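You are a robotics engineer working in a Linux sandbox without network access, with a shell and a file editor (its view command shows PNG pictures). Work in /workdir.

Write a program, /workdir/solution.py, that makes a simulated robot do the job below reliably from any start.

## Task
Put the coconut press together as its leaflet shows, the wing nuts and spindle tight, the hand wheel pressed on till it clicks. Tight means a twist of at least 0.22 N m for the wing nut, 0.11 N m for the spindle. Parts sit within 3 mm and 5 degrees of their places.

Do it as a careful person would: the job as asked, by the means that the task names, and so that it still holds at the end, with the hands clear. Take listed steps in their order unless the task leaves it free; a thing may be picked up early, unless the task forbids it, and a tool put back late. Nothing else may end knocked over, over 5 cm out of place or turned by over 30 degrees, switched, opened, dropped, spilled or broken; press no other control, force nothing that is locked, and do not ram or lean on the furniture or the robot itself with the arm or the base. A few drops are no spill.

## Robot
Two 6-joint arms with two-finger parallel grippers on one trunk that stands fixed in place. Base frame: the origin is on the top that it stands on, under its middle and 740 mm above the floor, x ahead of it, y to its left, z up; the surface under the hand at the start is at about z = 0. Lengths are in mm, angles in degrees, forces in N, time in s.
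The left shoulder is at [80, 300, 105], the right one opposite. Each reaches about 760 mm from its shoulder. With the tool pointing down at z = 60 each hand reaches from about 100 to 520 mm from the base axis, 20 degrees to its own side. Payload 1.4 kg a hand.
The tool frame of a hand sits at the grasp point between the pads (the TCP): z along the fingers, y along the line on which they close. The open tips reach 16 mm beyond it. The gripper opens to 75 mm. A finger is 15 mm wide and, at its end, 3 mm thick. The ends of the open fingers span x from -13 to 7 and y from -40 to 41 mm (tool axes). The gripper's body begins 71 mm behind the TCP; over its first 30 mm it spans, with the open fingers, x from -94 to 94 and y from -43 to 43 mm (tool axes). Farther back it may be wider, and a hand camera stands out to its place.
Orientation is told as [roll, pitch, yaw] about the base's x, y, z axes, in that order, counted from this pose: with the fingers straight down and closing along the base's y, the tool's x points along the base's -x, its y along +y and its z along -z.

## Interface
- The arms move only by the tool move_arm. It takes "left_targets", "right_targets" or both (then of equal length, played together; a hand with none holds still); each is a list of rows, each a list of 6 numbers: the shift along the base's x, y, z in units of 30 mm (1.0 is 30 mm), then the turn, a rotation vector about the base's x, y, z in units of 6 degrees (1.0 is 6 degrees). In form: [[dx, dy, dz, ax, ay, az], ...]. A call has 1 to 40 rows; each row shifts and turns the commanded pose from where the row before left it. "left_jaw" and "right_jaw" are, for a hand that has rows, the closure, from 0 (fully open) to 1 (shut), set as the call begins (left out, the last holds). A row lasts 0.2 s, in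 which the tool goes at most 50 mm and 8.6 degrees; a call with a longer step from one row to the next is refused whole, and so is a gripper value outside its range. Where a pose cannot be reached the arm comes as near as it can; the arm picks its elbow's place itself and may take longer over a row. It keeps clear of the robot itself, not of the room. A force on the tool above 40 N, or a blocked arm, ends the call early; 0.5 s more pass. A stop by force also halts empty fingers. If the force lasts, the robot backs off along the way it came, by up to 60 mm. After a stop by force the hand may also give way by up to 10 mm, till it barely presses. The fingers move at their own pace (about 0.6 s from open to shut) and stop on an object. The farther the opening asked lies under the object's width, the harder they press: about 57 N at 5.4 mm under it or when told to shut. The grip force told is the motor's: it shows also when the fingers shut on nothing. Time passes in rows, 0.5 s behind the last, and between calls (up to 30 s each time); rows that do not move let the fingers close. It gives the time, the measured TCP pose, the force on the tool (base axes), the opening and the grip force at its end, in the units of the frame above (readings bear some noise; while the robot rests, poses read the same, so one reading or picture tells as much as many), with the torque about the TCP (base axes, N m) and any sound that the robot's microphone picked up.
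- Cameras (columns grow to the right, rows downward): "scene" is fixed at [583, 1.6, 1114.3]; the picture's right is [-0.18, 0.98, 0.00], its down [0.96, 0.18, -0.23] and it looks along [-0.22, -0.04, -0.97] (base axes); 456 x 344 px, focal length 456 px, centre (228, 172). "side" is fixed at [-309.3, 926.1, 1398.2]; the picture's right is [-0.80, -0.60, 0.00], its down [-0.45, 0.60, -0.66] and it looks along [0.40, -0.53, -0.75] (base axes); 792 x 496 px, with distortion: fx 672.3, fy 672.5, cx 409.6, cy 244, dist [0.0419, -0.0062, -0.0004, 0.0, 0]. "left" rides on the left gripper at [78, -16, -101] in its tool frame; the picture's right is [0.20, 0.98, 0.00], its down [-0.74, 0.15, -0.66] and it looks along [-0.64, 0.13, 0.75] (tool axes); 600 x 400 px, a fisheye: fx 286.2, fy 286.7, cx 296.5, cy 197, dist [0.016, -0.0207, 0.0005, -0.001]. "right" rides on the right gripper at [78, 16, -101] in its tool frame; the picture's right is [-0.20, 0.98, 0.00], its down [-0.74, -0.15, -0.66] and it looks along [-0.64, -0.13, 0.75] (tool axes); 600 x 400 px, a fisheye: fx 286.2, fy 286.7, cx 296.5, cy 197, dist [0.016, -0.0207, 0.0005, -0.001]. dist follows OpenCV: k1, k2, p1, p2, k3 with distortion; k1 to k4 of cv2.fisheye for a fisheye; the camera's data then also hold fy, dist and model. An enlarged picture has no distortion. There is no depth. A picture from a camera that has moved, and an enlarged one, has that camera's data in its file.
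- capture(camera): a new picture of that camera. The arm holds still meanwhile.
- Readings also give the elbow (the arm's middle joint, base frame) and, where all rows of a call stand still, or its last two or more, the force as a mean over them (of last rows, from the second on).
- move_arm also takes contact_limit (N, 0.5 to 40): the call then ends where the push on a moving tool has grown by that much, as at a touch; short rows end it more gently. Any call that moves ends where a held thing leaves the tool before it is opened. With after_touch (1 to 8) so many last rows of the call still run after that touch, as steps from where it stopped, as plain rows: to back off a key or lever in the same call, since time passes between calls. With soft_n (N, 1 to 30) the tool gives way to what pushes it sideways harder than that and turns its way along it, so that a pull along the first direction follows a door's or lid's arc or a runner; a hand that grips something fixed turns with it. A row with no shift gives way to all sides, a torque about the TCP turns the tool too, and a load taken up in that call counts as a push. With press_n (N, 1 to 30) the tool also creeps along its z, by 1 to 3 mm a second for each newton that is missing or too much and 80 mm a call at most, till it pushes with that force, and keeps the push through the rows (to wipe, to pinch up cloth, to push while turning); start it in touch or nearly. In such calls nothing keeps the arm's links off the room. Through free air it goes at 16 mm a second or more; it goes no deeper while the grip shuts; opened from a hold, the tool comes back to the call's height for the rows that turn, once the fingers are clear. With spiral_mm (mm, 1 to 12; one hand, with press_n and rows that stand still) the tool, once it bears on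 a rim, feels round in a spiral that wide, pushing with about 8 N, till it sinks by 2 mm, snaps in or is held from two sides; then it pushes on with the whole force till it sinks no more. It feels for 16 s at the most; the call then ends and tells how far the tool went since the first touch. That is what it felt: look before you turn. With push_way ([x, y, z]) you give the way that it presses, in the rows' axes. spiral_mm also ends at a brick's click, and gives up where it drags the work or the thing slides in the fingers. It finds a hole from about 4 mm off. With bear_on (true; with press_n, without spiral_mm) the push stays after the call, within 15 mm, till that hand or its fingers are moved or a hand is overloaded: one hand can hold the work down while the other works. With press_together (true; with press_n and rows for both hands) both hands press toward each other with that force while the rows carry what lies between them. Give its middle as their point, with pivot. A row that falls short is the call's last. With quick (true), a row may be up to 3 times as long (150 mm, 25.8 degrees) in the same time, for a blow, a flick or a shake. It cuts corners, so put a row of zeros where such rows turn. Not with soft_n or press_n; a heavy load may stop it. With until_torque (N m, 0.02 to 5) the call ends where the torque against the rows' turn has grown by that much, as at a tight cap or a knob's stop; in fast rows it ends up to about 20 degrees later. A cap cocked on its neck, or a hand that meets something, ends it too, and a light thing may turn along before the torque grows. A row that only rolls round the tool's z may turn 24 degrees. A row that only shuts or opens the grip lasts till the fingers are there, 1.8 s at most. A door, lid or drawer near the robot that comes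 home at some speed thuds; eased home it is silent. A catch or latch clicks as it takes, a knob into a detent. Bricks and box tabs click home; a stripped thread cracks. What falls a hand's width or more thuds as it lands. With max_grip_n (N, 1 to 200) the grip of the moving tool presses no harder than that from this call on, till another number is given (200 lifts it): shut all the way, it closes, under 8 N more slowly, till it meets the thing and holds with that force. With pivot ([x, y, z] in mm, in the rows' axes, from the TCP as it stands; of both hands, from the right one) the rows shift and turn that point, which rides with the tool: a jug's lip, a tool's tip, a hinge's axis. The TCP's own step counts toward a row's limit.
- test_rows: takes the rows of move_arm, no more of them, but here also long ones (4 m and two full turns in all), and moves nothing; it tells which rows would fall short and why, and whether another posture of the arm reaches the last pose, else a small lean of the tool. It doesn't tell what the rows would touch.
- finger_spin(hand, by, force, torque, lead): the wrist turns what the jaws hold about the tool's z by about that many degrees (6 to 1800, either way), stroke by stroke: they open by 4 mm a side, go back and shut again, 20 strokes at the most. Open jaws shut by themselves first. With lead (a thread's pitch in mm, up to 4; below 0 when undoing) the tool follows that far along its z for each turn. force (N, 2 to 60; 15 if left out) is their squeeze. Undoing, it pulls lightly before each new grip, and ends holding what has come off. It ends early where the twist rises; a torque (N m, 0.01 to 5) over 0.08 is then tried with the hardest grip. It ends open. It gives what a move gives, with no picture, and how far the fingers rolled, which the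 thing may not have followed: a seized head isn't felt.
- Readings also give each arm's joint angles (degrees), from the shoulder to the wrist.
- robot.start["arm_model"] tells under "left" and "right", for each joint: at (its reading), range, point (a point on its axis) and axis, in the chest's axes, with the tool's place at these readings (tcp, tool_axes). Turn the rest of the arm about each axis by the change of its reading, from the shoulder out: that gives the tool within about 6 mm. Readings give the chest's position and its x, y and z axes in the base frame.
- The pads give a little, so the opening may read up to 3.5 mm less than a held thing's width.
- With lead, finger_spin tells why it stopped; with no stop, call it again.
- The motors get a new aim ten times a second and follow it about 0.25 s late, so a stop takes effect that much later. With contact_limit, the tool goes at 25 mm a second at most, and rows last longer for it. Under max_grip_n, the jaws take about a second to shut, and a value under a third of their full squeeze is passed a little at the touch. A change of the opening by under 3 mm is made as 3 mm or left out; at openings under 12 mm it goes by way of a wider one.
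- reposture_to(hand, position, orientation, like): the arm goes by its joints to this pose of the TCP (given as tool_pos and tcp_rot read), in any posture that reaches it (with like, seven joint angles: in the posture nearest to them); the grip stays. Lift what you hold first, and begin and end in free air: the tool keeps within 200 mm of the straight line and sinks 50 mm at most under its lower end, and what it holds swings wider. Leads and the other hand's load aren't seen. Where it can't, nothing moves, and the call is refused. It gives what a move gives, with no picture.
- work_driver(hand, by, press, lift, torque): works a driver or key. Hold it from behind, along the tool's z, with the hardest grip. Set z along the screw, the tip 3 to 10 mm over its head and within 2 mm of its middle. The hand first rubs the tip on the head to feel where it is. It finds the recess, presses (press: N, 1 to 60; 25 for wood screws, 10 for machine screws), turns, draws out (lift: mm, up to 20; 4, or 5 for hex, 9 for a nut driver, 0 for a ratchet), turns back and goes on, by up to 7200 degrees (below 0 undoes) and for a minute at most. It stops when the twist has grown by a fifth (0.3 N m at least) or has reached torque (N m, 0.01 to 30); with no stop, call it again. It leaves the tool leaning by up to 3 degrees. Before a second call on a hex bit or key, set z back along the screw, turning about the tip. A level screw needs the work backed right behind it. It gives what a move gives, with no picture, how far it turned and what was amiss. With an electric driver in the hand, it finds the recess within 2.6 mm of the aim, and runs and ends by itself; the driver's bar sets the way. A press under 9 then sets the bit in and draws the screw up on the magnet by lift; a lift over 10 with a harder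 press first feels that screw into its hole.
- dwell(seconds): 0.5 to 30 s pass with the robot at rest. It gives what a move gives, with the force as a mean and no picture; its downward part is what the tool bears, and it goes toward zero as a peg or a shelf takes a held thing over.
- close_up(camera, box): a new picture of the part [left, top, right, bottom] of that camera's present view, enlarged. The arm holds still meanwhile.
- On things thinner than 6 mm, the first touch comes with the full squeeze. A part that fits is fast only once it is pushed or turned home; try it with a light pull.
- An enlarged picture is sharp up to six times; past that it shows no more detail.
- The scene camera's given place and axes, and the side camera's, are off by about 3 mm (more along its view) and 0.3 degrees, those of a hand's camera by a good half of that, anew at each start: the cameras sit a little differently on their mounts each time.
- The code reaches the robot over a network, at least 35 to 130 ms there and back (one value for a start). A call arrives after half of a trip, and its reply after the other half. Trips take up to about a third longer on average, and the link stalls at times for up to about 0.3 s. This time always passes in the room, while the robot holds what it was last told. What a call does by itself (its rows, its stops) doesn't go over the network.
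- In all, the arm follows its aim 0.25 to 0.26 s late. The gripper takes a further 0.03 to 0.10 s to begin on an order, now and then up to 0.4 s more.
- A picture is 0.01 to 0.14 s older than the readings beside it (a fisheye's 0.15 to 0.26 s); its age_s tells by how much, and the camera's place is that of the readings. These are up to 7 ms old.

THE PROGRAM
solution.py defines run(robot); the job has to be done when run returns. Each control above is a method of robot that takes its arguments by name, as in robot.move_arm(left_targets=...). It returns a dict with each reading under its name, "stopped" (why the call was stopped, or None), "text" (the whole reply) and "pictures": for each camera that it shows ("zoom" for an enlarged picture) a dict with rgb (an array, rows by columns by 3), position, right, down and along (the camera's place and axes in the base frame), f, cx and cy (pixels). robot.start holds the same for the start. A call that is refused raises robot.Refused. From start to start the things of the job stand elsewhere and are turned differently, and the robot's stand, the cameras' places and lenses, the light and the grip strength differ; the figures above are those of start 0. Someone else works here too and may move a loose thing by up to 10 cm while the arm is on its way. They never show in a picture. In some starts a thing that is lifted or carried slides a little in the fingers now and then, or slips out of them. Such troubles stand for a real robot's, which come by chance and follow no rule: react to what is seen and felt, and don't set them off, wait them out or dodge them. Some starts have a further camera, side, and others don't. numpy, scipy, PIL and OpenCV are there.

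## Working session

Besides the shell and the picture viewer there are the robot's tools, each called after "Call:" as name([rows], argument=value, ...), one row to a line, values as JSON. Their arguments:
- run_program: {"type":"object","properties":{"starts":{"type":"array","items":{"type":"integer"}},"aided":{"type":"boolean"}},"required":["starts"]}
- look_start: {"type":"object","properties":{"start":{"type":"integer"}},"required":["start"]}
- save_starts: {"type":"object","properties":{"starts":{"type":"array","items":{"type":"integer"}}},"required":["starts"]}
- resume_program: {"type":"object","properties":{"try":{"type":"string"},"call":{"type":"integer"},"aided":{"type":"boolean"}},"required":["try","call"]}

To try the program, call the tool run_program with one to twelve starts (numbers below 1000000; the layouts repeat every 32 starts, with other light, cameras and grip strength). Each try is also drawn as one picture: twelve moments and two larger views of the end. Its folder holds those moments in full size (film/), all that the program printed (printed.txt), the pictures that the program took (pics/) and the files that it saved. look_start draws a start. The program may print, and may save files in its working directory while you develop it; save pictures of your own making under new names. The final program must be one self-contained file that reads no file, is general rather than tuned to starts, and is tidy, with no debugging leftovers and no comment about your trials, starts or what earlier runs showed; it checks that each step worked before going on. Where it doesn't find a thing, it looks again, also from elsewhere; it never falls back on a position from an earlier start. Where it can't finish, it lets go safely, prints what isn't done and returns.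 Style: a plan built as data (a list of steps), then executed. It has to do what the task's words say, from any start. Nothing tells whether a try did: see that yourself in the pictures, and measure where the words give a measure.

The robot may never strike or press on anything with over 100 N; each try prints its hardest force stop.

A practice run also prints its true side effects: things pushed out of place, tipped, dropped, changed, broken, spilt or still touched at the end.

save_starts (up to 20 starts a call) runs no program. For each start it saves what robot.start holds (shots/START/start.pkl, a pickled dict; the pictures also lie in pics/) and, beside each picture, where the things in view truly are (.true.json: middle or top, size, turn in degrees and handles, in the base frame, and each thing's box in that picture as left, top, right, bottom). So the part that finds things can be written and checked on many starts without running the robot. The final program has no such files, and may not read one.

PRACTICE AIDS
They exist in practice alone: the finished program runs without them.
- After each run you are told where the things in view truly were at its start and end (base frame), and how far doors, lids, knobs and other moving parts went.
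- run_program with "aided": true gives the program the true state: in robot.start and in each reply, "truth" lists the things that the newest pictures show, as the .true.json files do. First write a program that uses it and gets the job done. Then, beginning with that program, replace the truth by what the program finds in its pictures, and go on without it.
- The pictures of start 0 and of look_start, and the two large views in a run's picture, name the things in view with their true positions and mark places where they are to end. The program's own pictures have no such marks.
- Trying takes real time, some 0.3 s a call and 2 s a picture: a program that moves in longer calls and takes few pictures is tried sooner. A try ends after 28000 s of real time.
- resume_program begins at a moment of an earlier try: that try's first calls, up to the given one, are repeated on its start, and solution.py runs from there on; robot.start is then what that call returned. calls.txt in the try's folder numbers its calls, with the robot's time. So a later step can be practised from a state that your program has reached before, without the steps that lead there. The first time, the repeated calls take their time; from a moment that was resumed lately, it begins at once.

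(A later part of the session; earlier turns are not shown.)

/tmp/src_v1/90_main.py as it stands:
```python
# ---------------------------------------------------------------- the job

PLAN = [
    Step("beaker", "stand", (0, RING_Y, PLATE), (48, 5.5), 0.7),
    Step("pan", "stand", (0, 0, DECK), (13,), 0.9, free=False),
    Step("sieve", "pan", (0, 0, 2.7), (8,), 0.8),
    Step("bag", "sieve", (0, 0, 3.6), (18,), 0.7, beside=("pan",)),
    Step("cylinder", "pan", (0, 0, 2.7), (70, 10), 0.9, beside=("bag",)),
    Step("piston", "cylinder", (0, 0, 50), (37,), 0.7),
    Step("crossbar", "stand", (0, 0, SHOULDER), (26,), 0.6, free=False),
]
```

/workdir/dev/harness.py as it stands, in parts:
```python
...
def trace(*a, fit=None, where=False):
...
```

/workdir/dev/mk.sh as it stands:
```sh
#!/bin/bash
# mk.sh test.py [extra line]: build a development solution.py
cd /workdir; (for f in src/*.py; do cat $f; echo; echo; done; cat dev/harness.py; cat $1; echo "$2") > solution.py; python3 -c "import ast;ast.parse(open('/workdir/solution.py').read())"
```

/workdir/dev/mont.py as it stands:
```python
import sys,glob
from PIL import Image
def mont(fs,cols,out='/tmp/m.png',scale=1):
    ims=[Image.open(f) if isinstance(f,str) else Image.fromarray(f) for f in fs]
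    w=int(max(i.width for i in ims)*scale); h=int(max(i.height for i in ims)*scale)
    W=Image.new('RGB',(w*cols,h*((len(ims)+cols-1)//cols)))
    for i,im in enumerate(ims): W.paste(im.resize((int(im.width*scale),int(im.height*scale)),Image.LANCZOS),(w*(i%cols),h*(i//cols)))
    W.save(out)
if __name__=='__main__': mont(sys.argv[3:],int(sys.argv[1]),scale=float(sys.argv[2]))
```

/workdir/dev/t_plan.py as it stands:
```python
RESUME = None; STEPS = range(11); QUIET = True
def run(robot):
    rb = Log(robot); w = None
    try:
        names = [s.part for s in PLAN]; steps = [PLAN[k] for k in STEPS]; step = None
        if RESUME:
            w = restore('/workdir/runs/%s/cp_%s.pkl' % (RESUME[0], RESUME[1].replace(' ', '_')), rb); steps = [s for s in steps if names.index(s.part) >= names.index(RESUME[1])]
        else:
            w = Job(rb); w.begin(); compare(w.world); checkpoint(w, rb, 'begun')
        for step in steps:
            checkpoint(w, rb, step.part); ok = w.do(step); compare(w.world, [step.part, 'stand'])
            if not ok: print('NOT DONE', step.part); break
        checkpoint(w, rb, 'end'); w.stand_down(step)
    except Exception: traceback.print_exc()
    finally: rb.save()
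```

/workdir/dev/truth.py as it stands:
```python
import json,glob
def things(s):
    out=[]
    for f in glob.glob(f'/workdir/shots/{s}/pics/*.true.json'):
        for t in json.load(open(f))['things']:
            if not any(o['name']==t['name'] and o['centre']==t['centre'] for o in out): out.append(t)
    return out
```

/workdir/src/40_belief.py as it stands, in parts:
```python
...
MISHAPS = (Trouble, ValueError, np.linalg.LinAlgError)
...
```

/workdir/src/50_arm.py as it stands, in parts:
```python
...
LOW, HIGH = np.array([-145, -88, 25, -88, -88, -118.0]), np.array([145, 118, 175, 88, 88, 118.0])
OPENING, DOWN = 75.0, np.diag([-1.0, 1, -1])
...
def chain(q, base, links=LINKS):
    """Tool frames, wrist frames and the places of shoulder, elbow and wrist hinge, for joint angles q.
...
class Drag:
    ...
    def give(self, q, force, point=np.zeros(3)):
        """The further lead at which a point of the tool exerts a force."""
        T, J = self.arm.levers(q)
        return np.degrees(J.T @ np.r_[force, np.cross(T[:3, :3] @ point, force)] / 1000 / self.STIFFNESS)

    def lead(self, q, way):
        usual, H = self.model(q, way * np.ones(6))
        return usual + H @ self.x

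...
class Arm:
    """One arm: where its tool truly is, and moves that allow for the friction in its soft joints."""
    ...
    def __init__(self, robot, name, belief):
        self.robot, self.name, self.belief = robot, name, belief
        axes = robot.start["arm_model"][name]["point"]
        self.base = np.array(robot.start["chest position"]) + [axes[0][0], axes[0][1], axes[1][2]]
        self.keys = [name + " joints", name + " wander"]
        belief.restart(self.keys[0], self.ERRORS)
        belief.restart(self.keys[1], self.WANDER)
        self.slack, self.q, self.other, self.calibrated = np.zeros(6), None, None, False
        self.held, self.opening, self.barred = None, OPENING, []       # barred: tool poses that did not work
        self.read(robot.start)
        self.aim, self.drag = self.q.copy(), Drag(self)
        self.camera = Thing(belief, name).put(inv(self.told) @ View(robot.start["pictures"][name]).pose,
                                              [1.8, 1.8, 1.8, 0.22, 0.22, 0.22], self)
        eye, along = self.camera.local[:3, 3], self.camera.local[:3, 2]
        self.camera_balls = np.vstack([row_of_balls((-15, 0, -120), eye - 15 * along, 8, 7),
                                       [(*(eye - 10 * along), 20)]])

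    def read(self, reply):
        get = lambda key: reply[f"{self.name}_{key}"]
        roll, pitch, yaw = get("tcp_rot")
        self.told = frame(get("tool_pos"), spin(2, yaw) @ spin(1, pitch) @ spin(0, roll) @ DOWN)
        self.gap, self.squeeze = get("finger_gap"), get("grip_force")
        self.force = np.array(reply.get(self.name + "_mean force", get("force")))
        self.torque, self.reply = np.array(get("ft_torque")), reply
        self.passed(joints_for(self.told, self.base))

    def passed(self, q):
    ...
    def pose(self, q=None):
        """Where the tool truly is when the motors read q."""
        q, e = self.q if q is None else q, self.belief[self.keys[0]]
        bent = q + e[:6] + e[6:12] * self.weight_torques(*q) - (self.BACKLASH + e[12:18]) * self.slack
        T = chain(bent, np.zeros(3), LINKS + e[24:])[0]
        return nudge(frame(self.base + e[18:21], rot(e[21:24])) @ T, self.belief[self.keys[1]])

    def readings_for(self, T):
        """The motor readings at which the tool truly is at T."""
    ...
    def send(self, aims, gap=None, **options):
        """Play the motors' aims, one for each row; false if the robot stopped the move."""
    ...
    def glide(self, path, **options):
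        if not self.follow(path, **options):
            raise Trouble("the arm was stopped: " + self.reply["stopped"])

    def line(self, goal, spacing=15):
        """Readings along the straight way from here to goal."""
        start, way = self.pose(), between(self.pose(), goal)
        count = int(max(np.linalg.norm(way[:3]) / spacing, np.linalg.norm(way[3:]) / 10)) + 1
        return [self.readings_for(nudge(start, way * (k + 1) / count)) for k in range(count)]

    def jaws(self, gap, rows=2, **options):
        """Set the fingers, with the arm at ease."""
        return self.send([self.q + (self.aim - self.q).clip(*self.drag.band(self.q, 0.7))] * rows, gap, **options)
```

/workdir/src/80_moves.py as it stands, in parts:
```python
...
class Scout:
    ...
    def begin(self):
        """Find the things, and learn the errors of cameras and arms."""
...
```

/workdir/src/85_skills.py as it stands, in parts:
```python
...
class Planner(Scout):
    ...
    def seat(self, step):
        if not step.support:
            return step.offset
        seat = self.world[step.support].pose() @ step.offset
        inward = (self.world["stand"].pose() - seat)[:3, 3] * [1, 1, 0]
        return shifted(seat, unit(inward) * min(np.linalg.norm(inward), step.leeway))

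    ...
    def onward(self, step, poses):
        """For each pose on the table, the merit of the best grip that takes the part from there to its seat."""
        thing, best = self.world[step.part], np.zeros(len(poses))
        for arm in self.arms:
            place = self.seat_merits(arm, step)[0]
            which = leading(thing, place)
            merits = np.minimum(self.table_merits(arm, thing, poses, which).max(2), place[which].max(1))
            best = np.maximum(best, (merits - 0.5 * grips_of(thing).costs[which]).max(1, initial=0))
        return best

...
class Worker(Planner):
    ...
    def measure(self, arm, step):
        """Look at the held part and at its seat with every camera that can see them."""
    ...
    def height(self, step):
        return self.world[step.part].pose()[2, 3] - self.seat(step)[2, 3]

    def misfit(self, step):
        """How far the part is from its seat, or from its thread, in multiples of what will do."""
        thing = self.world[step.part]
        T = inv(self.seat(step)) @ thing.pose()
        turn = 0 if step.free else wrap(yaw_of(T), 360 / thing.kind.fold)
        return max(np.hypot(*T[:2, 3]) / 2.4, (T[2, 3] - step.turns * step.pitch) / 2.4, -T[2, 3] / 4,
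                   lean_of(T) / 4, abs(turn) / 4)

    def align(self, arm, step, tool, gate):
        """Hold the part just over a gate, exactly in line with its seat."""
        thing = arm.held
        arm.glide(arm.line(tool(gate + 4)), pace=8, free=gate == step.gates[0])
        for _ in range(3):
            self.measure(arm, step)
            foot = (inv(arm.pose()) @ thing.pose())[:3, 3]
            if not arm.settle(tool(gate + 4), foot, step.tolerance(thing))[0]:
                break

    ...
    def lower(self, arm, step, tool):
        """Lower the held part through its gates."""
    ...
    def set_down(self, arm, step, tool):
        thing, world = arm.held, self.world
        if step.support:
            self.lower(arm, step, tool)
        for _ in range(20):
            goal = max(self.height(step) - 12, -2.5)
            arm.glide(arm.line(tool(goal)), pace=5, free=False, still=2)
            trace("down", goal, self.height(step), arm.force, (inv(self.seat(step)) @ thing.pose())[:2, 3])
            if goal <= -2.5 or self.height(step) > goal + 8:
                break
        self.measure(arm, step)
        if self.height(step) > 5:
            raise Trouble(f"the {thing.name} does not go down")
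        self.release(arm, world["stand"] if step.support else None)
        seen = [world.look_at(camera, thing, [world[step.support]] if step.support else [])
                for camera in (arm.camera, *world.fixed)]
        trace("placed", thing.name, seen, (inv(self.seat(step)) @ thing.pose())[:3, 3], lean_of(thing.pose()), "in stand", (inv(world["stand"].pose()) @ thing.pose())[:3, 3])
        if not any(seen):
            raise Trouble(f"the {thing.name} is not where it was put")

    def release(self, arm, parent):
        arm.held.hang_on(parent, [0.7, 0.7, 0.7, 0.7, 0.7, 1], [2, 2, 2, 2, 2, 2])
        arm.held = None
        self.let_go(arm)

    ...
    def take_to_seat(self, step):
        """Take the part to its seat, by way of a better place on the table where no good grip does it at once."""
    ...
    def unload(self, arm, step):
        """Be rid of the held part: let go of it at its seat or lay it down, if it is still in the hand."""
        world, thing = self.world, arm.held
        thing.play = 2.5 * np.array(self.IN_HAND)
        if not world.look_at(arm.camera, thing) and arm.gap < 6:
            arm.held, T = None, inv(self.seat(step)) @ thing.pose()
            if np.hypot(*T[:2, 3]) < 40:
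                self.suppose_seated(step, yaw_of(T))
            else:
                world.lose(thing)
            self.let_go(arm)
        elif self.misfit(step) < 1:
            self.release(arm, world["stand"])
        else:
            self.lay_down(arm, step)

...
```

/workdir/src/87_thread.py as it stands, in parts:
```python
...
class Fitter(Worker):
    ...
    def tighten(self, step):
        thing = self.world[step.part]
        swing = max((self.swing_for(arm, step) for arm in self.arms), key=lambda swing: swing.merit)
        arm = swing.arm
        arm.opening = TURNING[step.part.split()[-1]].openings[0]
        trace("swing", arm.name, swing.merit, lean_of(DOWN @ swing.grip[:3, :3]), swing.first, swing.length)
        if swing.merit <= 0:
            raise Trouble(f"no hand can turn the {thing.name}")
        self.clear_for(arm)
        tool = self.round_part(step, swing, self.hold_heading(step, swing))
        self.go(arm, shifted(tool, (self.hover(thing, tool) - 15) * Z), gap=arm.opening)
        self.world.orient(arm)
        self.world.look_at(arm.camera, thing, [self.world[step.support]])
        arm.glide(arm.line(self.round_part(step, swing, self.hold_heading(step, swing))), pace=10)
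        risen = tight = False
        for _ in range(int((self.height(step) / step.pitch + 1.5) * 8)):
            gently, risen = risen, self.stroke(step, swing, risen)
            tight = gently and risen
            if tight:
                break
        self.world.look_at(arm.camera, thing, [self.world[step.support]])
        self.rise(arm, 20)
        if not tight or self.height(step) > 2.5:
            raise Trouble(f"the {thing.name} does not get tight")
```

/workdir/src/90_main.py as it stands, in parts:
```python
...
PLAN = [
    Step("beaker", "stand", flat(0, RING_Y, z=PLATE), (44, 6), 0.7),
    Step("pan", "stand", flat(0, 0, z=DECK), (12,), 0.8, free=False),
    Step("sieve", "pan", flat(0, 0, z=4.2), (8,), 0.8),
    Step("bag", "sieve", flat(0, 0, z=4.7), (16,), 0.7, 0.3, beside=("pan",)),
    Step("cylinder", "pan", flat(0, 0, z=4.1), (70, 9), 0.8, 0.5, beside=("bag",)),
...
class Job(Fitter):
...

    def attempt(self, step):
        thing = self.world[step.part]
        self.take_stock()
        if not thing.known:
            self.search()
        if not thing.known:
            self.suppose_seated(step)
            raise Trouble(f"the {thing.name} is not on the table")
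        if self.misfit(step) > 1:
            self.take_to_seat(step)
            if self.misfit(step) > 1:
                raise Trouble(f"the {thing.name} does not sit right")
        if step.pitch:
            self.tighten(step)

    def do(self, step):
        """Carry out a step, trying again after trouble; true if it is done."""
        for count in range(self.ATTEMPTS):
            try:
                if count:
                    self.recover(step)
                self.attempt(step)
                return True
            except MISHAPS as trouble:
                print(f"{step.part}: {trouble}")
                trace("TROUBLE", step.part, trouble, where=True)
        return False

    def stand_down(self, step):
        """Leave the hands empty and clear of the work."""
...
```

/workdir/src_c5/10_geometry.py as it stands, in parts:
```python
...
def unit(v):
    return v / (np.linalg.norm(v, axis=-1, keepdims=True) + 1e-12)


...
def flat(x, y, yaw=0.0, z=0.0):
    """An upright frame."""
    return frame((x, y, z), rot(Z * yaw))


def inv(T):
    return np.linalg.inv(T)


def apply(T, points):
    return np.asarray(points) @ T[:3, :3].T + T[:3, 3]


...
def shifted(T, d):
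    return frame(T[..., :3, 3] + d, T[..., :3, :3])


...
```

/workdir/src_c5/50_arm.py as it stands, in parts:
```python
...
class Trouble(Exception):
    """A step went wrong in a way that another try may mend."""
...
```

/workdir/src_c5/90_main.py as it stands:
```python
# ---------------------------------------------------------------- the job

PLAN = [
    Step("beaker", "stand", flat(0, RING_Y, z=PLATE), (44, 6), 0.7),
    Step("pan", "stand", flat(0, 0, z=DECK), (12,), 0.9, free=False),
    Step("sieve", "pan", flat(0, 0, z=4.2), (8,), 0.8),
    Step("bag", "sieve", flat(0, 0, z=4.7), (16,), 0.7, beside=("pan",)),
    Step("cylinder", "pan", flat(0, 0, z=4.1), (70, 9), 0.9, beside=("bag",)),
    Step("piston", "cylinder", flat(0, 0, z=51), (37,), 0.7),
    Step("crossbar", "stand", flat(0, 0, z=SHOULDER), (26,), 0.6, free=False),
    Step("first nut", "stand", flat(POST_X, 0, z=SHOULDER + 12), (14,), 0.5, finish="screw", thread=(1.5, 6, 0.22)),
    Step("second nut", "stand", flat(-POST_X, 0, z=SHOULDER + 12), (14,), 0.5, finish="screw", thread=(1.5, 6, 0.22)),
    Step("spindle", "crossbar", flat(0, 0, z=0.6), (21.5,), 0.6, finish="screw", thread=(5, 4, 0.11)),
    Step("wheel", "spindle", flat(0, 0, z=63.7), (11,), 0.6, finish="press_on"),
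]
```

```bash
cd /workdir && grep ' X ' runs/029_start12/trace.txt | cut -c1-260 | head -16; sed -n '/^KINDS/,$p' src/20_parts.py; cat dev/lib.py
```

```text
966 1616 X down 8 rel [0.19 0.15 9.68] lean 1.00 F [0.95 -1.59 1.16] T [0.10 0.00 0.12] aim-q [0.69 1.57 0.11 1.48 2.58 2.11] true [239.00 32.00 243.00] -116.00 1 None | []
968 1618 X down 3 rel [-0.34 -0.46 2.32] lean 0.76 F [1.15 -0.87 2.55] T [0.08 0.04 0.13] aim-q [0.68 1.39 0.54 1.40 2.48 2.02] true [239.00 32.00 236.00] -117.00 1 None | []
970 1620 X push 5 rel [-0.53 -0.65 0.96] lean 1.31 F [0.44 -5.18 -3.30] T [0.07 -0.05 0.14] aim-q [0.61 1.80 -0.38 4.79 1.23 1.69] true [239.00 31.00 235.00] -119.00 1 None | []
972 1622 X push 10 rel [-0.39 -0.63 0.47] lean 1.23 F [1.57 -2.08 3.07] T [0.14 -0.12 0.13] aim-q [0.54 2.60 1.23 7.94 0.18 1.26] true [239.00 31.00 234.00] -119.00 1 None | []
974 1624 X push 15 rel [-1.44 -1.44 1.16] lean 0.91 F [1.01 -2.35 6.29] T [0.14 -0.16 0.07] aim-q [0.56 3.65 2.10 12.10 -0.83 1.06] true [239.00 31.00 234.00] -119.00 1 None | []
976 1627 X push 20 rel [-1.65 -1.83 0.74] lean 0.19 F [0.01 -1.62 10.71] T [0.12 -0.26 0.04] aim-q [0.04 4.63 3.17 15.35 -2.62 1.01] true [239.00 32.00 234.00] -119.00 2 None | []
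978 1629 X push 25 rel [-1.42 -1.09 0.12] lean 0.87 F [0.12 0.31 14.34] T [0.10 -0.50 0.10] aim-q [-0.05 5.22 4.34 18.64 -3.24 1.87] true [239.00 32.00 233.00] -120.00 0 None | ['heard: snap']
980 1631 X push 30 rel [-1.66 -1.35 0.39] lean 1.27 F [-0.08 -0.79 16.53] T [0.18 -0.49 0.08] aim-q [-0.35 6.28 4.95 19.75 -4.45 1.49] true [239.00 32.00 233.00] -120.00 0 None | []
982 1634 X push 35 rel [-1.91 -1.13 0.18] lean 1.28 F [-3.62 -2.89 20.54] T [0.07 -0.59 -0.06] aim-q [-0.71 8.02 5.47 19.35 -5.54 0.77] true [239.00 32.00 233.00] -120.00 0 None | []
984 1636 X push 40 rel [-1.85 -1.11 0.21] lean 1.26 F [-4.64 -5.01 23.31] T [0.00 -0.66 -0.19] aim-q [-0.86 9.16 6.37 18.98 -6.20 0.47] true [239.00 32.00 233.00] -120.00 0 None | []
986 1638 X push 45 rel [-6.54 -6.18 4.46] lean 5.64 F [-5.44 -7.11 26.75] T [-0.01 -0.14 -0.05] aim-q [0.00 0.00 0.00 0.00 0.00 0.00] true [239.00 32.00 233.00] -120.00 0 stopped in row 6 (right hand): the arm was blocked; the commanded pose is now the measure
988 1640 X ease rel [-5.11 -3.95 3.17] lean 6.51 F [-4.40 -10.30 -6.00] T [0.79 -0.28 0.07] aim-q [-0.65 1.53 -2.15 0.15 0.10 0.46] true [239.00 32.00 233.00] -121.00 0 None | ['stops so far: 1']
990 1647 X pull rel [-4.40 -3.79 2.48] lean 7.16 F [-17.90 -25.13 -18.41] T [1.15 -2.14 -0.24] aim-q [-1.59 3.05 -5.64 -0.07 0.27 5.04] true [238.00 37.00 233.00] -125.00 0 None | ['stops so far: 1']
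993 1652 X released rel [-6.64 0.06 3.53] lean 7.32 F [1.34 3.58 3.73] T [-0.07 0.02 0.11] aim-q [0.00 0.09 -0.87 -0.13 0.03 0.03] true [237.00 42.00 233.00] -124.00 0 None | ['stops so far: 2, the hardest at 40 N']
1039 1702 X down 8 rel [3.26 5.09 12.18] lean 6.42 F [4.08 -3.47 7.13] T [0.18 0.13 0.09] aim-q [0.11 -1.00 1.26 -1.57 0.77 0.71] true [245.00 39.00 243.00] -173.00 7 None | ['stops so far: 2, the hardest at 40 N']
1041 1705 X down 3 rel [4.05 3.78 12.53] lean 2.12 F [5.14 -1.30 8.24] T [0.08 0.17 0.02] aim-q [-0.79 -0.52 1.57 -0.90 -0.55 0.49] true [242.00 37.00 244.00] -176.00 2 None | ['stops so far: 2, the hardest at 40 N']
KINDS = {
    "stand": Kind(make_stand(), {"wood": box((-95, -45, 0, 45, 95), (-62, 0, 62), (DECK,)),
                                 "pale": box((-95, -50, 50, 95), (-127, -110), (PLATE,))}, 1),
    "leaflet": Kind(make_leaflet(), {"print": [(-96 + 152 * t, y, 3 + 260 * t) for t in (0.1, 0.35, 0.6, 0.85)
                                               for y in (-180, -110, -35, 35, 110, 180)],
                                     "table": [(-108, y, 0) for y in range(-200, 201, 50)]
                                     + [(-85, y, 0) for y in (-235, -225, 225, 235)]}, 1),
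    "pan": Kind(make_pan(), {"pale": np.vstack([rings((58, 10), (25, 4)), box((-3, 3), (-75, -90), (6,))])}, 1),
    "crossbar": Kind(make_crossbar(), {"red": box((-100, -70, -45, -25, 25, 45, 70, 100), (-9, 9), (10,))}, 2),
    "piston": Kind(turned((0, 0, 0), (42.4, 0, 0), (43.4, 3, 1), (43.4, 26, 1), (11.9, 26, 1), (11.9, 44.5, 1),
                          (10.5, 46, 1), (0, 46, 0)), {"blue": rings((37, 16), (18, 24))}),
    "sieve": Kind(turned((0, 0, 0), (43, 0, 1), (43, 3.4, 0), (41.4, 5, 0), (8, 5, 1), (8, 18, 1), (5, 21, 1),
                         (0, 21, 0)), {"brass": rings((37, 4), (18, 4))}),
    "bag": Kind(turned((0, 0, 0), (35.5, 0, 0), (39.5, 3, 0), (40.6, 9, 0), (41.25, 22, 0), (40.7, 36, 0),
                       (39.5, 42, 0), (33, 46.4, 0), (20, 48.8, 0), (10.6, 51.9, 1), (10.6, 54, 0), (12.9, 65.7, 1),
                       (0, 65.7, 0)), {"cream": rings((33, 32), (16, 48))}),
    "cylinder": Kind(turned((45, 0, 0), *bead(46.4, 1.6, 1.5, -75, 45), (47, 3.2, 0), (47, 84.8, 0),
                            *bead(46.4, 86.4, 1.5, -45, 195), (45, 84.8, 0), (45, 0, 0)),
                     {"steel": rings((40, 20), (40, 72), (20, 48))}),
    "block": Kind(turned((0, 0, 0), (31.8, 0, 1), (31.8, 28, 1), (7.85, 28, 1), (7.4, 27, 0), (7.4, 2, 0)),
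                  {"wood": rings((26, 16), (17, 24))}),
    "beaker": Kind(turned((0, 0, 0), (20.8, 0, 0), (22.5, 1.8, 0), (25.55, 36.9, 0), (26.3, 36.9, 1), (26.3, 38.9, 1),
                          (24.2, 38.9, 1), (21.3, 2.3, 1), (0, 2.3, 0)), {"grey": rings((17, 24), (8, 16))}),
    "wheel": Kind(make_wheel(), {"black": rings((19, 20), (8, 20))}, 6),
    "nut": Kind(make_nut(), {"brass": np.vstack([circle(7.5, 12, 6), box((-17, -12, 12, 17), (0,), (16,))])}, 2),
    "spindle": Kind(turned((0, 0, 0), (4.5, 0, 1), (6.7, 4, 0), (6.7, 50, 0), (13.8, 50, 1), (13.8, 63.7, 1),
                           (4.95, 63.7, 0), (4.95, 73, 0), (3.6, 74.7, 1), (0, 74.7, 0)),
                    {"metal": np.vstack([box((0,), (0,), range(6, 72, 8)), box((0,), (-8, 8), (54, 60))])},
                    rests=((0, 81.7, 0),)),
}

# The middle and the spread of: red over blue, green over both and brightness (as logarithms,
# against the table top), and the amount of fine detail.
COLOURS = {
    "table": ((0, 0, -0.1, 0), (0.11, 0.055, 0.55, 1)),
    "wood": ((0.8, -0.07, -0.45, 0), (0.4, 0.11, 0.6, 1)),
    "brass": ((1.0, 0.15, -0.35, 0), (0.55, 0.14, 0.8, 1)),
    "red": ((1.15, -0.45, -0.7, 0), (0.6, 0.25, 0.65, 1)),
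    "blue": ((-0.55, -0.05, -0.3, 0), (0.33, 0.1, 0.6, 1)),
    "pale": ((0.29, -0.045, 0.25, 0), (0.15, 0.06, 0.65, 1)),
    "cream": ((0.41, -0.02, 0.2, 0), (0.12, 0.05, 0.6, 1)),
    "grey": ((0.32, -0.04, -0.25, 0), (0.15, 0.06, 0.6, 1)),
    "black": ((0.26, -0.04, -1.15, 0), (0.18, 0.08, 0.5, 1)),
    "steel": ((0.08, -0.02, -0.75, 0.07), (0.18, 0.07, 0.55, 0.06)),
    "metal": ((0.23, -0.04, -0.25, 0.07), (0.15, 0.06, 0.95, 0.055)),
    "print": ((0.38, -0.04, 0, 0.07), (0.28, 0.12, 0.9, 0.052)),
}
GLOSSY = ("pale", "cream")                  # these may glare white
import sys,pickle,glob,time; sys.path.insert(0,'/workdir/dev')
for f in sorted(glob.glob('/workdir/src/*.py')): exec(compile(open(f).read(),f,'exec'))
import truth
from mont import mont
np.set_printoptions(precision=2,suppress=True,linewidth=220)
NM={'press stand':'stand','drip pan':'pan','sieve disc':'sieve','pulp bag':'bag','press cylinder':'cylinder','piston':'piston','enamel beaker':'beaker','spindle block':'block','wing nut':'nut','crossbar':'crossbar','hand wheel':'wheel','spindle':'spindle','press leaflet':'leaflet'}
def truepose(t):
    if t['name']=='press leaflet': return flat(*t['centre'][:2],t['yaw']+90)
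    return flat(*t['centre'][:2],t['yaw'])@frame((0,{'press stand':26.3,'drip pan':16}.get(t['name'],0),0))
def trace(*a,**k): pass
class Fake:
    Refused=Exception
    def __init__(s,start): s.start=start
    def capture(s,camera): return {'pictures':{camera:s.start['pictures'][camera]}}
def start(s): return pickle.load(open(f'/workdir/shots/{s}/start.pkl','rb'))
import json
from PIL import Image
def pic(run,n,cam=None):
    f=[f for f in glob.glob(f'/workdir/runs/{run}/pics/%03d_*.png'%n) if cam is None or cam in f][0]
    d=json.load(open(f[:-4]+'.json')); d['rgb']=np.array(Image.open(f).convert('RGB')); return d
def over(fit,scale=2,spacing=5,box=None):
    im=fit.view.rgb.clip(0,255).astype(np.uint8); im=cv2.resize(im,None,fx=scale,fy=scale,interpolation=cv2.INTER_CUBIC)
    for u,v in (fit.view.project(fit.visible(fit.view,fit.pose,spacing)[0])+.5)*scale-.5: cv2.circle(im,(int(u*16),int(v*16)),14,(255,0,0),-1,cv2.LINE_AA,4)
    return im if box is None else im[int(box[1]*scale):int(box[3]*scale),int(box[0]*scale):int(box[2]*scale)]
def mock(s,cls=None):
    w=(cls or Job)(Fake(start(s))); W=w.world; nuts=['first nut','second nut']
    for t in truth.things(s):
        if t['name'] in NM:
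            n=NM[t['name']]; n=nuts.pop(0) if n=='nut' else n
            T=truepose(t); W.stand_up(W[n],W[n].kind.rests[0],T[0,3],T[1,3],yaw_of(T),1)
    if not W["leaflet"].known: W.stand_up(W["leaflet"],frame(),644,W["stand"].pose()[1,3]+20,0,1)
    for a,turn in zip(w.arms,(45,0)): a.q=REST+turn*np.eye(6)[0]; a.calibrated=True
    return w
```

```bash
cd /workdir && python3 - <<'E'
import re
def sub(f,a,b,n=1):
    s=open(f).read(); assert s.count(a)>=1,(f,a); open(f,'w').write(s.replace(a,b,n))
sub('src/50_arm.py','''        self.held, self.opening, self.barred = None, OPENING, []       # barred: tool poses that did not work
''','''        self.held, self.opening, self.heard = None, OPENING, ""
        self.barred = []                                               # tool poses that did not work
''')
sub('src/50_arm.py','''        self.torque, self.reply = np.array(get("ft_torque")), reply
''','''        self.torque, self.reply = np.array(get("ft_torque")), reply
        self.heard += str(reply.get("heard", ""))
''')
sub('src/50_arm.py','''    def jaws(self, gap, rows=2, **options):''','''    def push(self, q, force, point):
        """Press down with a point of the tool that rests at the readings q; false if the robot stopped the move.

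        Where the soft wrist cannot give that much, the push slants away from it.
        """
        T, _, (_, _, hinge) = chain(q, self.base)
        away = unit((apply(T, point) - hinge) * [1, 1, 0])
        for slant in np.arange(0, 0.4, 0.02):
            aim = q + self.drag.lead(q, 0) + self.drag.give(q, force * (slant * away - Z), point)
            if aim[3] < min(HIGH[3], q[3] + 20):
                break
        return self.send([*np.linspace(self.aim, aim, 4)[1:], aim, aim])

    def jaws(self, gap, rows=2, **options):''')
sub('src/85_skills.py','''        for _ in range(20):
            goal = max(self.height(step) - 12, -2.5)
            arm.glide(arm.line(tool(goal)), pace=5, free=False, still=2)
            trace("down", goal, self.height(step), arm.force, (inv(self.seat(step)) @ thing.pose())[:2, 3])
            if goal <= -2.5 or self.height(step) > goal + 8:
                break
''','''        goal = 0.0
        for _ in range(20):
            goal = max(self.height(step) - 12, -2.5) if goal > -2.5 else goal - self.height(step)
            arm.glide(arm.line(tool(goal)), pace=5, free=False, still=2)
            trace("down", goal, self.height(step), arm.force, (inv(self.seat(step)) @ thing.pose())[:2, 3])
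            if self.height(step) > goal + 8 or (goal <= -2.5 and self.height(step) < 1.2):
                break
''')
sub('src/85_skills.py','''    def align(self, arm, step, tool, gate):''','''    def clicked(self):
        return any(sound in arm.heard for arm in self.arms for sound in ("snap", "click"))

    def seated(self, step):
        return self.clicked() if step.finish == "press_on" else self.misfit(step) < 1

    def align(self, arm, step, tool, gate):''')
sub('src/85_skills.py','''        elif self.misfit(step) < 1:
            self.release(arm, world["stand"])''','''        elif self.seated(step) or self.misfit(step) < 1:
            self.release(arm, world["stand"])''')
open('src/87_thread.py','a').write('''        thing.play[:] = world_play
''') if 0 else None
sub('src/87_thread.py','''            raise Trouble(f"the {thing.name} does not get tight")
''','''            raise Trouble(f"the {thing.name} does not get tight")
        self.world["crossbar"].play[:] = thing.play[:] = 0

    def press_on(self, arm, step, tool):
        """Push the held part down harder and harder until it clicks, turning a little in the way that tightens."""
        thing = arm.held
        self.lower(arm, step, tool)
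        arm.glide(arm.line(tool(0)), pace=4, free=False, still=2)
        self.measure(arm, step)
        if self.height(step) > 5:
            raise Trouble(f"the {thing.name} does not go down")
        rest = shifted(thing.pose(), -Z)
        hold = inv(thing.pose()) @ arm.pose()
        for count, force in enumerate(range(8, 66, 4)):
            q = arm.readings_for(rest @ flat(0, 0, -0.6 * min(count, 6)) @ hold)
            pushed = arm.push(q, force, inv(hold)[:3, 3])
            trace("push", force, self.height(step), arm.force, arm.torque, arm.aim - arm.q, arm.q - q, arm.heard)
            if self.clicked() or not pushed or np.linalg.norm(arm.force) > 34:
                break
        arm.push(q, 0, inv(hold)[:3, 3])
        trace("eased", self.height(step), arm.force, arm.torque, arm.q - q)
        self.release(arm, self.world[step.support])
''')
sub('src/90_main.py','''        if self.misfit(step) > 1:
            self.take_to_seat(step)
            if self.misfit(step) > 1:
                raise''','''        if not self.seated(step):
            self.take_to_seat(step)
            if not self.seated(step):
                raise''')
sub('src/90_main.py','''        for count in range(self.ATTEMPTS):
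            try:''','''        for arm in self.arms:
            arm.heard = ""
        for count in range(self.ATTEMPTS):
            try:''')
E
cat src/60_world.py
```

```text
# ---------------------------------------------------------------- the things on the table, and looking at them

CELL = 4.0
AREA = np.stack(np.meshgrid(np.arange(-80, 800, CELL), np.arange(-800, 760, CELL), indexing="ij"), -1)
ARM_FOOT = Shape([(0, 0, [(0, 0, 0), (39, 0, 0), (39, 55, 0), (56, 85, 0), (56, 135, 0), (0, 150, 0)])],
                 [box((-38, 38), (-102, 102), (0, 8))])
MAST = turned((0, 0, 0), (50, 0, 0), (50, 90, 0), (32, 100, 0), (32, 500, 0), (0, 500, 0))


class Survey:
    """A whole picture, read for where on the table each colour lies."""

    def __init__(self, view, eye, shapes, balls):
        self.view, self.eye, self.back = view, eye, inv(eye)
        self.open = np.ones(view.size[::-1], np.uint8)
        self._pixels, self._maps = {}, {}
        centres = apply(self.back, balls[:, :3])
        for centre, radius in zip(centres, balls[:, 3]):
            if np.linalg.norm(centre) > 1.6 * radius:
                across = unit(np.cross(centre, X))
                self.cover(centre + circle(radius + 1, 0, 10)[:, :2] @ [across, unit(np.cross(centre, across))])
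        for shape, pose in shapes:
            self.cover_shape(shape, pose)
        self.colours = view.colours()
        uv, inside = self.pixels(0)
        top = view.sample(self.colours, uv[inside & (view.sample(self.open, uv) > 0)][::5])
        self.top, self.bare = np.zeros((2, *AREA.shape[:2]), np.uint8)
        if len(top) > 100:
            self.colours[..., :3] -= np.median(top[(top[:, 0] < np.percentile(top[:, 0], 12) + 0.1), :3], axis=0)
            labels, _ = ndimage.label(ndimage.binary_opening(self.map("table", 0) > 0.6, iterations=3))
            self.bare[:] = (labels > 0) & (np.bincount(labels.ravel())[labels] > 400)
            cells = np.argwhere(self.bare)
            if len(cells):
                cv2.fillConvexPoly(self.top, cv2.convexHull(cells[:, ::-1].astype(np.int32)), 1)

    def cover(self, points):
        points = points[unit(points)[:, 2] > 0.2]
        if len(points) > 2:
            outline = self.view.project(points).clip(-4000, 4000).round().astype(np.int32)
            cv2.fillConvexPoly(self.open, cv2.convexHull(outline), 0)
            self._maps.clear()

    def cover_shape(self, shape, pose):
        for piece in shape.pieces:
            self.cover(apply(self.back @ pose, piece))

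    def pixels(self, z):
        if z not in self._pixels:
            points = apply(self.back, np.dstack([AREA, np.full(AREA.shape[:2], z)])).astype(np.float32)
            self._pixels[z] = self.view.project(points).astype(np.float32), self.view.shows(points, 1)
        return self._pixels[z]

    def map(self, colour, z):
        """For each cell at height z, how much it shows the colour (None: whether it is in sight)."""
        if (colour, z) not in self._maps:
            share = self.open.astype(np.float32)
            if colour:
                middle, spread = COLOURS[colour]
                like = np.exp(-(((self.colours - middle) / spread) ** 4).sum(2))
                share *= np.maximum(like, 0.8 * (colour in GLOSSY) * (self.view.rgb.min(2) > 225))
            uv, inside = self.pixels(z)
            self._maps[colour, z] = cv2.remap(share, uv, None, cv2.INTER_LINEAR) * inside
        return self._maps[colour, z]

    def mean(self, colour, points):
        """For each cell as the origin, the mean of the colour's map at the points."""
        total, (rows, columns) = np.zeros(AREA.shape[:2], np.float32), AREA.shape[:2]
        for i, j, k in np.round(points / [CELL, CELL, 8]).astype(int):
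            total[max(-i, 0):rows - max(i, 0), max(-j, 0):columns - max(j, 0)] += \
                self.map(colour, 8.0 * k)[max(i, 0):rows - max(-i, 0), max(j, 0):columns - max(-j, 0)]
        return total / len(points)

    def likely(self, kind, rest, count, within):
        """The places where the colours suit a part best: (score, x, y, yaw)."""
        period, best, yaws = kind.period(rest), 0, 0
        for yaw in np.arange(0, period, np.clip(900 / kind.shape.radius, 5, 22.5)) if period > 60 else [0]:
            T, score = flat(0, 0, yaw), self.top * within
            for colour, points in kind.marks(rest):
                points = apply(T, points)
                if colour == "table":
                    score = score * ((self.mean(colour, points) + 0.12) / (self.mean(None, points) + 0.2)) ** 2
                else:
                    score = score * self.mean(colour, points) / (0.6 * self.mean(None, points) + 0.4)
            best, yaws = np.maximum(best, score), np.where(score > best, yaw, yaws)
        best, found = cv2.GaussianBlur(best, (0, 0), 0.8), []
        for _ in range(count):
            at = np.unravel_index(best.argmax(), best.shape)
            found.append((best[at], *AREA[at], yaws[at]))
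            best[np.linalg.norm(AREA - AREA[at], axis=2) < max(0.6 * kind.shape.radius, 25)] = 0
        return found


class World:
    FLOOR = np.diag(np.square([0.12, 0.12, 0.2, 0.06, 0.06, 0.06]))

    def __init__(self, robot):
        self.robot, self.belief = robot, Belief()
        self.arms = [Arm(robot, name, self.belief) for name in ("left", "right")]
        self.arms[0].other, self.arms[1].other = self.arms[::-1]
        self.fixed = [Thing(self.belief, name).put(View(picture).pose, [3.5, 3.5, 5, 0.35, 0.35, 0.35])
                      for name, picture in robot.start["pictures"].items() if name in ("scene", "side")]
        self.lenses = {name: View(picture) for name, picture in robot.start["pictures"].items()}
        self.things = {name: Thing(self.belief, name, KINDS[name.split()[-1]]) for name in
                       ("stand", "leaflet", "pan", "crossbar", "piston", "sieve", "bag", "cylinder", "block",
                        "beaker", "wheel", "first nut", "second nut", "spindle")}
        self.fixtures = [(ARM_FOOT, flat(*arm.base[:2])) for arm in self.arms] + [(MAST, flat(0, 0))]
        self.top, self.bare, self.warm = np.zeros((3, *AREA.shape[:2]), np.uint8)
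        self.hope = np.ones(AREA.shape[:2])         # where a missing thing may be
        self.clutter, self.refuted, self.ghosts = [], [], {}
        self.met = {name: set() for name in self.lenses}

    def __getitem__(self, name):
        return self.things[name]

    def shapes(self, but=()):
        return self.fixtures + [(thing.shape, thing.pose()) for thing in self.things.values()
                                if thing.known and thing not in but]

    def obstacles(self, but=()):
        """The shapes, and also the clutter and the last places of lost things."""
        return self.shapes(but) + self.clutter + [ghost for thing, ghost in self.ghosts.items() if not thing.known]

    def screen(self, camera, but):
        back = inv(camera.pose())
        balls = placed(back, np.vstack([arm.bulk() for arm in self.arms]))
        balls = balls[np.linalg.norm(balls[:, :3], axis=1) > 1.5 * balls[:, 3]]
        balls[:, 3] = 1.2 * balls[:, 3] + 1
        return Screen([(shape, back @ pose) for shape, pose in self.shapes(but)], balls)

    def picture(self, camera, points=None):
        """A new picture: the whole view, or a close-up of the points. None if they are out of view."""
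        if points is None:
            return View(self.robot.capture(camera=camera.name)["pictures"][camera.name])
        lens, points = self.lenses[camera.name], apply(inv(camera.pose()), points)
        points = points[lens.shows(points, 0)]
        if len(points) < 2:
            return None
        uv = lens.project(points)
        shape = np.ones(2) if lens.fisheye else lens.size / lens.size.min()
        least = max(120 * lens.f[0] / np.linalg.norm(points.mean(0)), lens.size.min() / 6)
        half = np.minimum(max(least, *(1.15 * np.ptp(uv, axis=0) / shape)) * shape, lens.size) / 2
        if lens.fisheye and half[0] > 150:
            return self.picture(camera)
        middle = ((uv.min(0) + uv.max(0)) / 2).clip(half, lens.size - half)
        corners = np.r_[middle - half, middle + half].round().astype(int).tolist()
        return View(self.robot.close_up(camera=camera.name, box=corners)["pictures"]["zoom"])

    def fit(self, view, camera, thing, company=(), stirred=False):
        pose, spread = thing.seen_from(camera, stirred)
        members = [(other.shape, inv(thing.pose()) @ other.pose()) for other in (thing, *company)]
        fit = Fit(view, members, pose, self.screen(camera, (thing, *company)))
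        fit.search(spread)
        fit.refine(spread)
        return fit

    def learn(self, camera, thing, fit, loose=1.0):
        self.belief.learn(lambda: inv(camera.pose()) @ thing.pose(), thing.keys + camera.keys,
                          fit.pose, fit.H, fit.pull, self.FLOOR * loose ** 2)

    def survey(self, camera, view=None):
        return Survey(view or self.picture(camera), camera.pose(), self.shapes(),
                      np.vstack([arm.bulk() for arm in self.arms]))

    def stand_up(self, thing, rest, x, y, yaw, sigma):
        """Take a thing to lie on the table there."""
        turns_ = np.array([1, 1, 0, 0, 0, min(1.5, 50 / thing.shape.radius) * (thing.kind.period(rest) > 0)])
        thing.put(flat(x, y, yaw) @ rest, sigma * turns_ + [0, 0, 0.2, 0.05, 0.05, 0], play=4 * turns_)

    def examine(self, camera, kind, rest, x, y, yaw):
        """Look closely at a place where a part may lie; gives the best fit and its place, or None."""
        back, period, large = inv(camera.pose()), kind.period(rest), kind.shape.radius > 100
        view = self.picture(camera, np.vstack([apply(flat(x, y, yaw + turn) @ rest, 1.1 * kind.shape.corners)
                                               for turn in ((0, 180) if large else (0, 90, 180, 270))]))
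        if view is None:
            return None
        angles = np.add.outer(np.arange(0, period, 90), np.arange(-12, 13, 3)) if large else np.arange(0, period or 1, 7.5)
        poses = [back @ flat(x, y, yaw + angle) @ rest for angle in angles.ravel()]
        steps = np.linspace(-1, 1, 15 if period else 25) * np.clip(0.45 * kind.shape.radius, 12, 32)
        rough, found = Fit(view, [(kind.shape, frame())], poses[0], self.screen(camera, ())), []
        probe = Thing(self.belief, "probe", kind)
        for pose in rough.rank(poses, box(steps, steps, (0,)) @ back[:3, :3].T):
            T = camera.pose() @ pose @ inv(rest)
            if len(found) < 3 and all(abs(wrap(yaw_of(T) - place[3], period)) > 20 for _, place in found):
                place = (rest, T[0, 3], T[1, 3], yaw_of(T))
                self.stand_up(probe, *place, 2.5)
                found.append((self.fit(view, camera, probe), place))
        fit, place = max(found, key=lambda entry: entry[0].match * entry[0].count / (entry[0].count + 40), default=(0, 0))
        trace("examine", camera.name, [k for k in KINDS if KINDS[k] is kind][0], fit and fit.match, fit and fit.share, fit and fit.count, place and place[1:], fit=fit or None)
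        return (fit, place) if fit and fit.match > 0.55 and fit.share > (0.4 if large else 0.6) else None

    def adopt(self, camera, thing, fit, place):
        self.stand_up(thing, *place, 25)
        self.learn(camera, thing, fit)
        self.met[camera.name].add(thing)
        thing.sure = False

    def find(self, camera, things):
        """Search the camera's whole view for things whose place is not known."""
        survey, fixed = self.survey(camera), camera in self.fixed
        near = np.linalg.norm(AREA - camera.pose()[:2, 3], axis=2) < (2000 if fixed else 330)
        for thing in things:
            places = sorted(((score, k, *place) for k, rest in enumerate(thing.kind.rests)
                             for score, *place in survey.likely(thing.kind, rest, 3, near)), reverse=True)
            places = [place for place in places if place[0] > max(0.2, 0.6 * places[0][0]) and not any(
                fixed and kind is thing.kind and np.hypot(*(at - place[2:4])) < 30 for kind, at in self.refuted)]
            found = [(score, self.examine(camera, thing.kind, thing.kind.rests[k], *at)) for score, k, *at in places]
            merit, best = max(((score * best[0].match ** 2, best) for score, best in found if best),
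                              key=lambda entry: entry[0], default=(0, None))
            trace("find", camera.name, thing.name, merit, [place[0] for place in places])
            if merit > 0.17:
                self.adopt(camera, thing, *best)
                survey.cover_shape(thing.shape, thing.pose())
        seen = near * survey.map(None, 0)
        self.hope = np.minimum(self.hope, 1 - 0.7 * seen) if fixed else self.hope * (1 - 0.85 * seen)
        self.bare |= survey.bare * near
        if fixed:
            self.top |= survey.top
            if self["stand"].known:
                self.warm |= sum(survey.map(colour, 16.0) for colour in ("wood", "brass", "red")) > 0.4

    def note_clutter(self):
        """Take large wooden or painted things that are not of the job as mounds in the way."""
        warm = ndimage.binary_closing(self.warm, iterations=3) & (self.bare == 0) & (self.top > 0)
        labels, count = ndimage.label(ndimage.binary_opening(warm, iterations=3))
        self.clutter = []
        for k in range(1, count + 1):
            depth = ndimage.distance_transform_edt(ndimage.binary_fill_holes(labels == k)) * CELL
            if (depth > 0).sum() > 700 and depth.max() > 30:
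                tiers = [(AREA[depth > inset], z) for inset, z in ((0, 0), (0, 30), (20, 90))]
                hull = [(x, y, z) for cells, z in tiers for x, y in cells[ConvexHull(cells).vertices]]
                self.clutter.append((Shape([], [hull]), frame()))
                trace("clutter", np.min(hull, 0), np.max(hull, 0))

    def lose(self, thing):
        """Forget a thing's place; it is likeliest to be near there."""
        at = apply(thing.pose(), thing.shape.centre)[:2]
        self.refuted.append((thing.kind, at))
        self.hope = np.maximum(self.hope, 0.1 + np.exp(-(np.linalg.norm(AREA - at, axis=2) / 130) ** 2))
        self.ghosts.pop(thing, None)
        if thing.sure and thing.parent is None:
            self.ghosts[thing] = (thing.shape, thing.pose())
        trace("lose", thing.name, at)
        thing.local = thing.parent = None

    def confirm(self, camera, thing):
        """Check that a thing lies on the table as thought: true, false, or None if it cannot be told.

        If it does not, it gets the place near by where it is seen, or is lost.
        """
        match = self.look_at(camera, thing)
        if match is None:
            return None
        if match < 0.8:
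            T, local, thing.local = thing.pose(), thing.local, None
            at = apply(T, thing.shape.centre * Z)[:2]
            found = [self.examine(camera, thing.kind, rest, *at, yaw_of(T)) for rest in thing.kind.rests]
            best, thing.local = max(filter(None, found), key=lambda entry: entry[0].match, default=None), local
            if best and best[0].match > match + 0.1:
                self.adopt(camera, thing, *best)
                return False
            if not match:
                self.lose(thing)
                for other in (camera, *self.fixed):
                    if not thing.known:
                        self.find(other, [thing])
                if not thing.known and thing.name == "stand":
                    thing.local = local
                return False
        thing.sure = True
        return True

    def recognise(self, view, camera, thing, loose=1.0):
        """Measure a thing in a picture; gives how well it matches, zero if it is not there, None if it is hidden."""
        fit, (pose, spread) = self.fit(view, camera, thing), thing.seen_from(camera)
        if fit.count < 25:
            return None
        stirred = thing.play.any() and (fit.match < 0.85 or fit.surprise(pose, spread + self.FLOOR) > 25)
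        if stirred:
            other = self.fit(view, camera, thing, stirred=True)
            fit = other if other.count >= 25 and other.match > fit.match - 0.02 else fit
        surprise = fit.surprise(pose, spread + self.FLOOR * loose ** 2)
        trace("look", camera.name, thing.name, fit.match, fit.count, between(pose, fit.pose), surprise, fit=fit)
        if fit.match < 0.5:
            return 0.0 if fit.share > 0.3 else None
        if stirred and surprise > 25:
            self.belief.loosen(thing.name, thing.play)
        self.learn(camera, thing, fit, loose)
        return fit.match

    def look(self, camera, things, points):
        """Measure things in one close-up of the points; gives for each what recognise gives."""
        view = self.picture(camera, points)
        return [view and self.recognise(view, camera, thing) for thing in things]

    def look_at(self, camera, thing, others=()):
        """Measure a thing close up, after the others in the same picture."""
        return self.look(camera, [*others, thing], apply(thing.pose(), thing.shape.corners))[-1]

    def in_view(self, camera):
        """The things in a camera's view, apart from those in a hand, from the largest in it to the smallest."""
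        lens, back, sizes = self.lenses[camera.name], inv(camera.pose()), []
        for thing in self.things.values():
            if thing.known and thing.name != "leaflet" and not isinstance(thing.parent, Arm):
                points = apply(back @ thing.pose(), thing.shape.corners)
                shown = lens.shows(points, 20).mean()
                sizes.append((shown * thing.shape.radius / np.linalg.norm(points.mean(0)), thing.name))
        return [self[name] for size, name in sorted(sizes, reverse=True) if size > 0.055]

    def orient(self, arm):
        """Learn where the hand truly is from all that its camera sees, and check on that; true if it worked."""
        view, things, doubted = self.picture(arm.camera), self.in_view(arm.camera), []
        if things and not arm.calibrated:
            fit = self.fit(view, arm.camera, things[0], things[1:7])
            trace("orient", arm.name, fit.match, fit.count, between(things[0].seen_from(arm.camera)[0], fit.pose), fit=fit)
            if fit.match < 0.45 or fit.count < 100:
                return False
            self.learn(arm.camera, things[0], fit, 10)
        for rank, thing in enumerate(things):
            if rank < 4 or thing.parent is None:
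                fit = self.fit(view, arm.camera, thing)
                trace("around", arm.name, thing.name, fit.match, fit.share, fit.count, between(thing.seen_from(arm.camera)[0], fit.pose), fit=fit)
                if fit.match > 0.55 and fit.count > 30:
                    self.learn(arm.camera, thing, fit, 2)
                if thing.parent is None and fit.share > 0.7 and (fit.match < 0.5 or not thing.sure):
                    doubted.append(thing)
        for thing in doubted if arm.calibrated else ():
            self.confirm(arm.camera, thing)
        return bool(things)

    def check_mount(self, arm):
        """Learn how the camera sits on the hand from the edges of the open fingers."""
        fingers = Thing(self.belief, arm.name + " fingers", Kind(make_fingers(), {})).put(frame(), [0.01] * 6, arm)
        pose, spread = fingers.seen_from(arm.camera)
        fit = Fit(self.picture(arm.camera), [(fingers.shape, frame())], pose, Screen([], np.zeros((0, 4))))
        fit.search(spread)
        fit.refine(spread)
        trace("mount", arm.name, fit.match, fit.count, between(pose, fit.pose), fit=fit)
        if fit.match > 0.5:
            self.learn(arm.camera, fingers, fit, 3)
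```

```bash
cd /workdir && cat >> src/90_main.py <<'E'


def run(robot):
    job, left = Job(robot), list(PLAN)
    if job.get_ready():
        while left and job.do(left[0]):
            left.pop(0)
    job.stand_down((left or PLAN)[0])
    print("Not done: " + ", ".join(step.part for step in left) if left else "The press is put together.")
E
python3 - <<'E'
def sub(f,a,b,n=1):
    s=open(f).read(); assert s.count(a)>=1,(f,a); open(f,'w').write(s.replace(a,b,n))
sub('/workdir/src/90_main.py','''    def attempt(self, step):''','''    def get_ready(self):
        for _ in range(3):
            try:
                self.begin()
                return True
            except MISHAPS as trouble:
                print(f"looking round: {trouble}")
                trace("TROUBLE", "begin", trouble, where=True)
        return False

    def attempt(self, step):''')
sub('/workdir/dev/t_plan.py',"w.begin(); compare","w.get_ready(); compare")
E
dev/mk.sh dev/t_plan.py
df -h /workdir | tail -1; du -sh runs
```

```text
/dev/vda        252G  5.1G   77G   7% /
3.6G	runs
```

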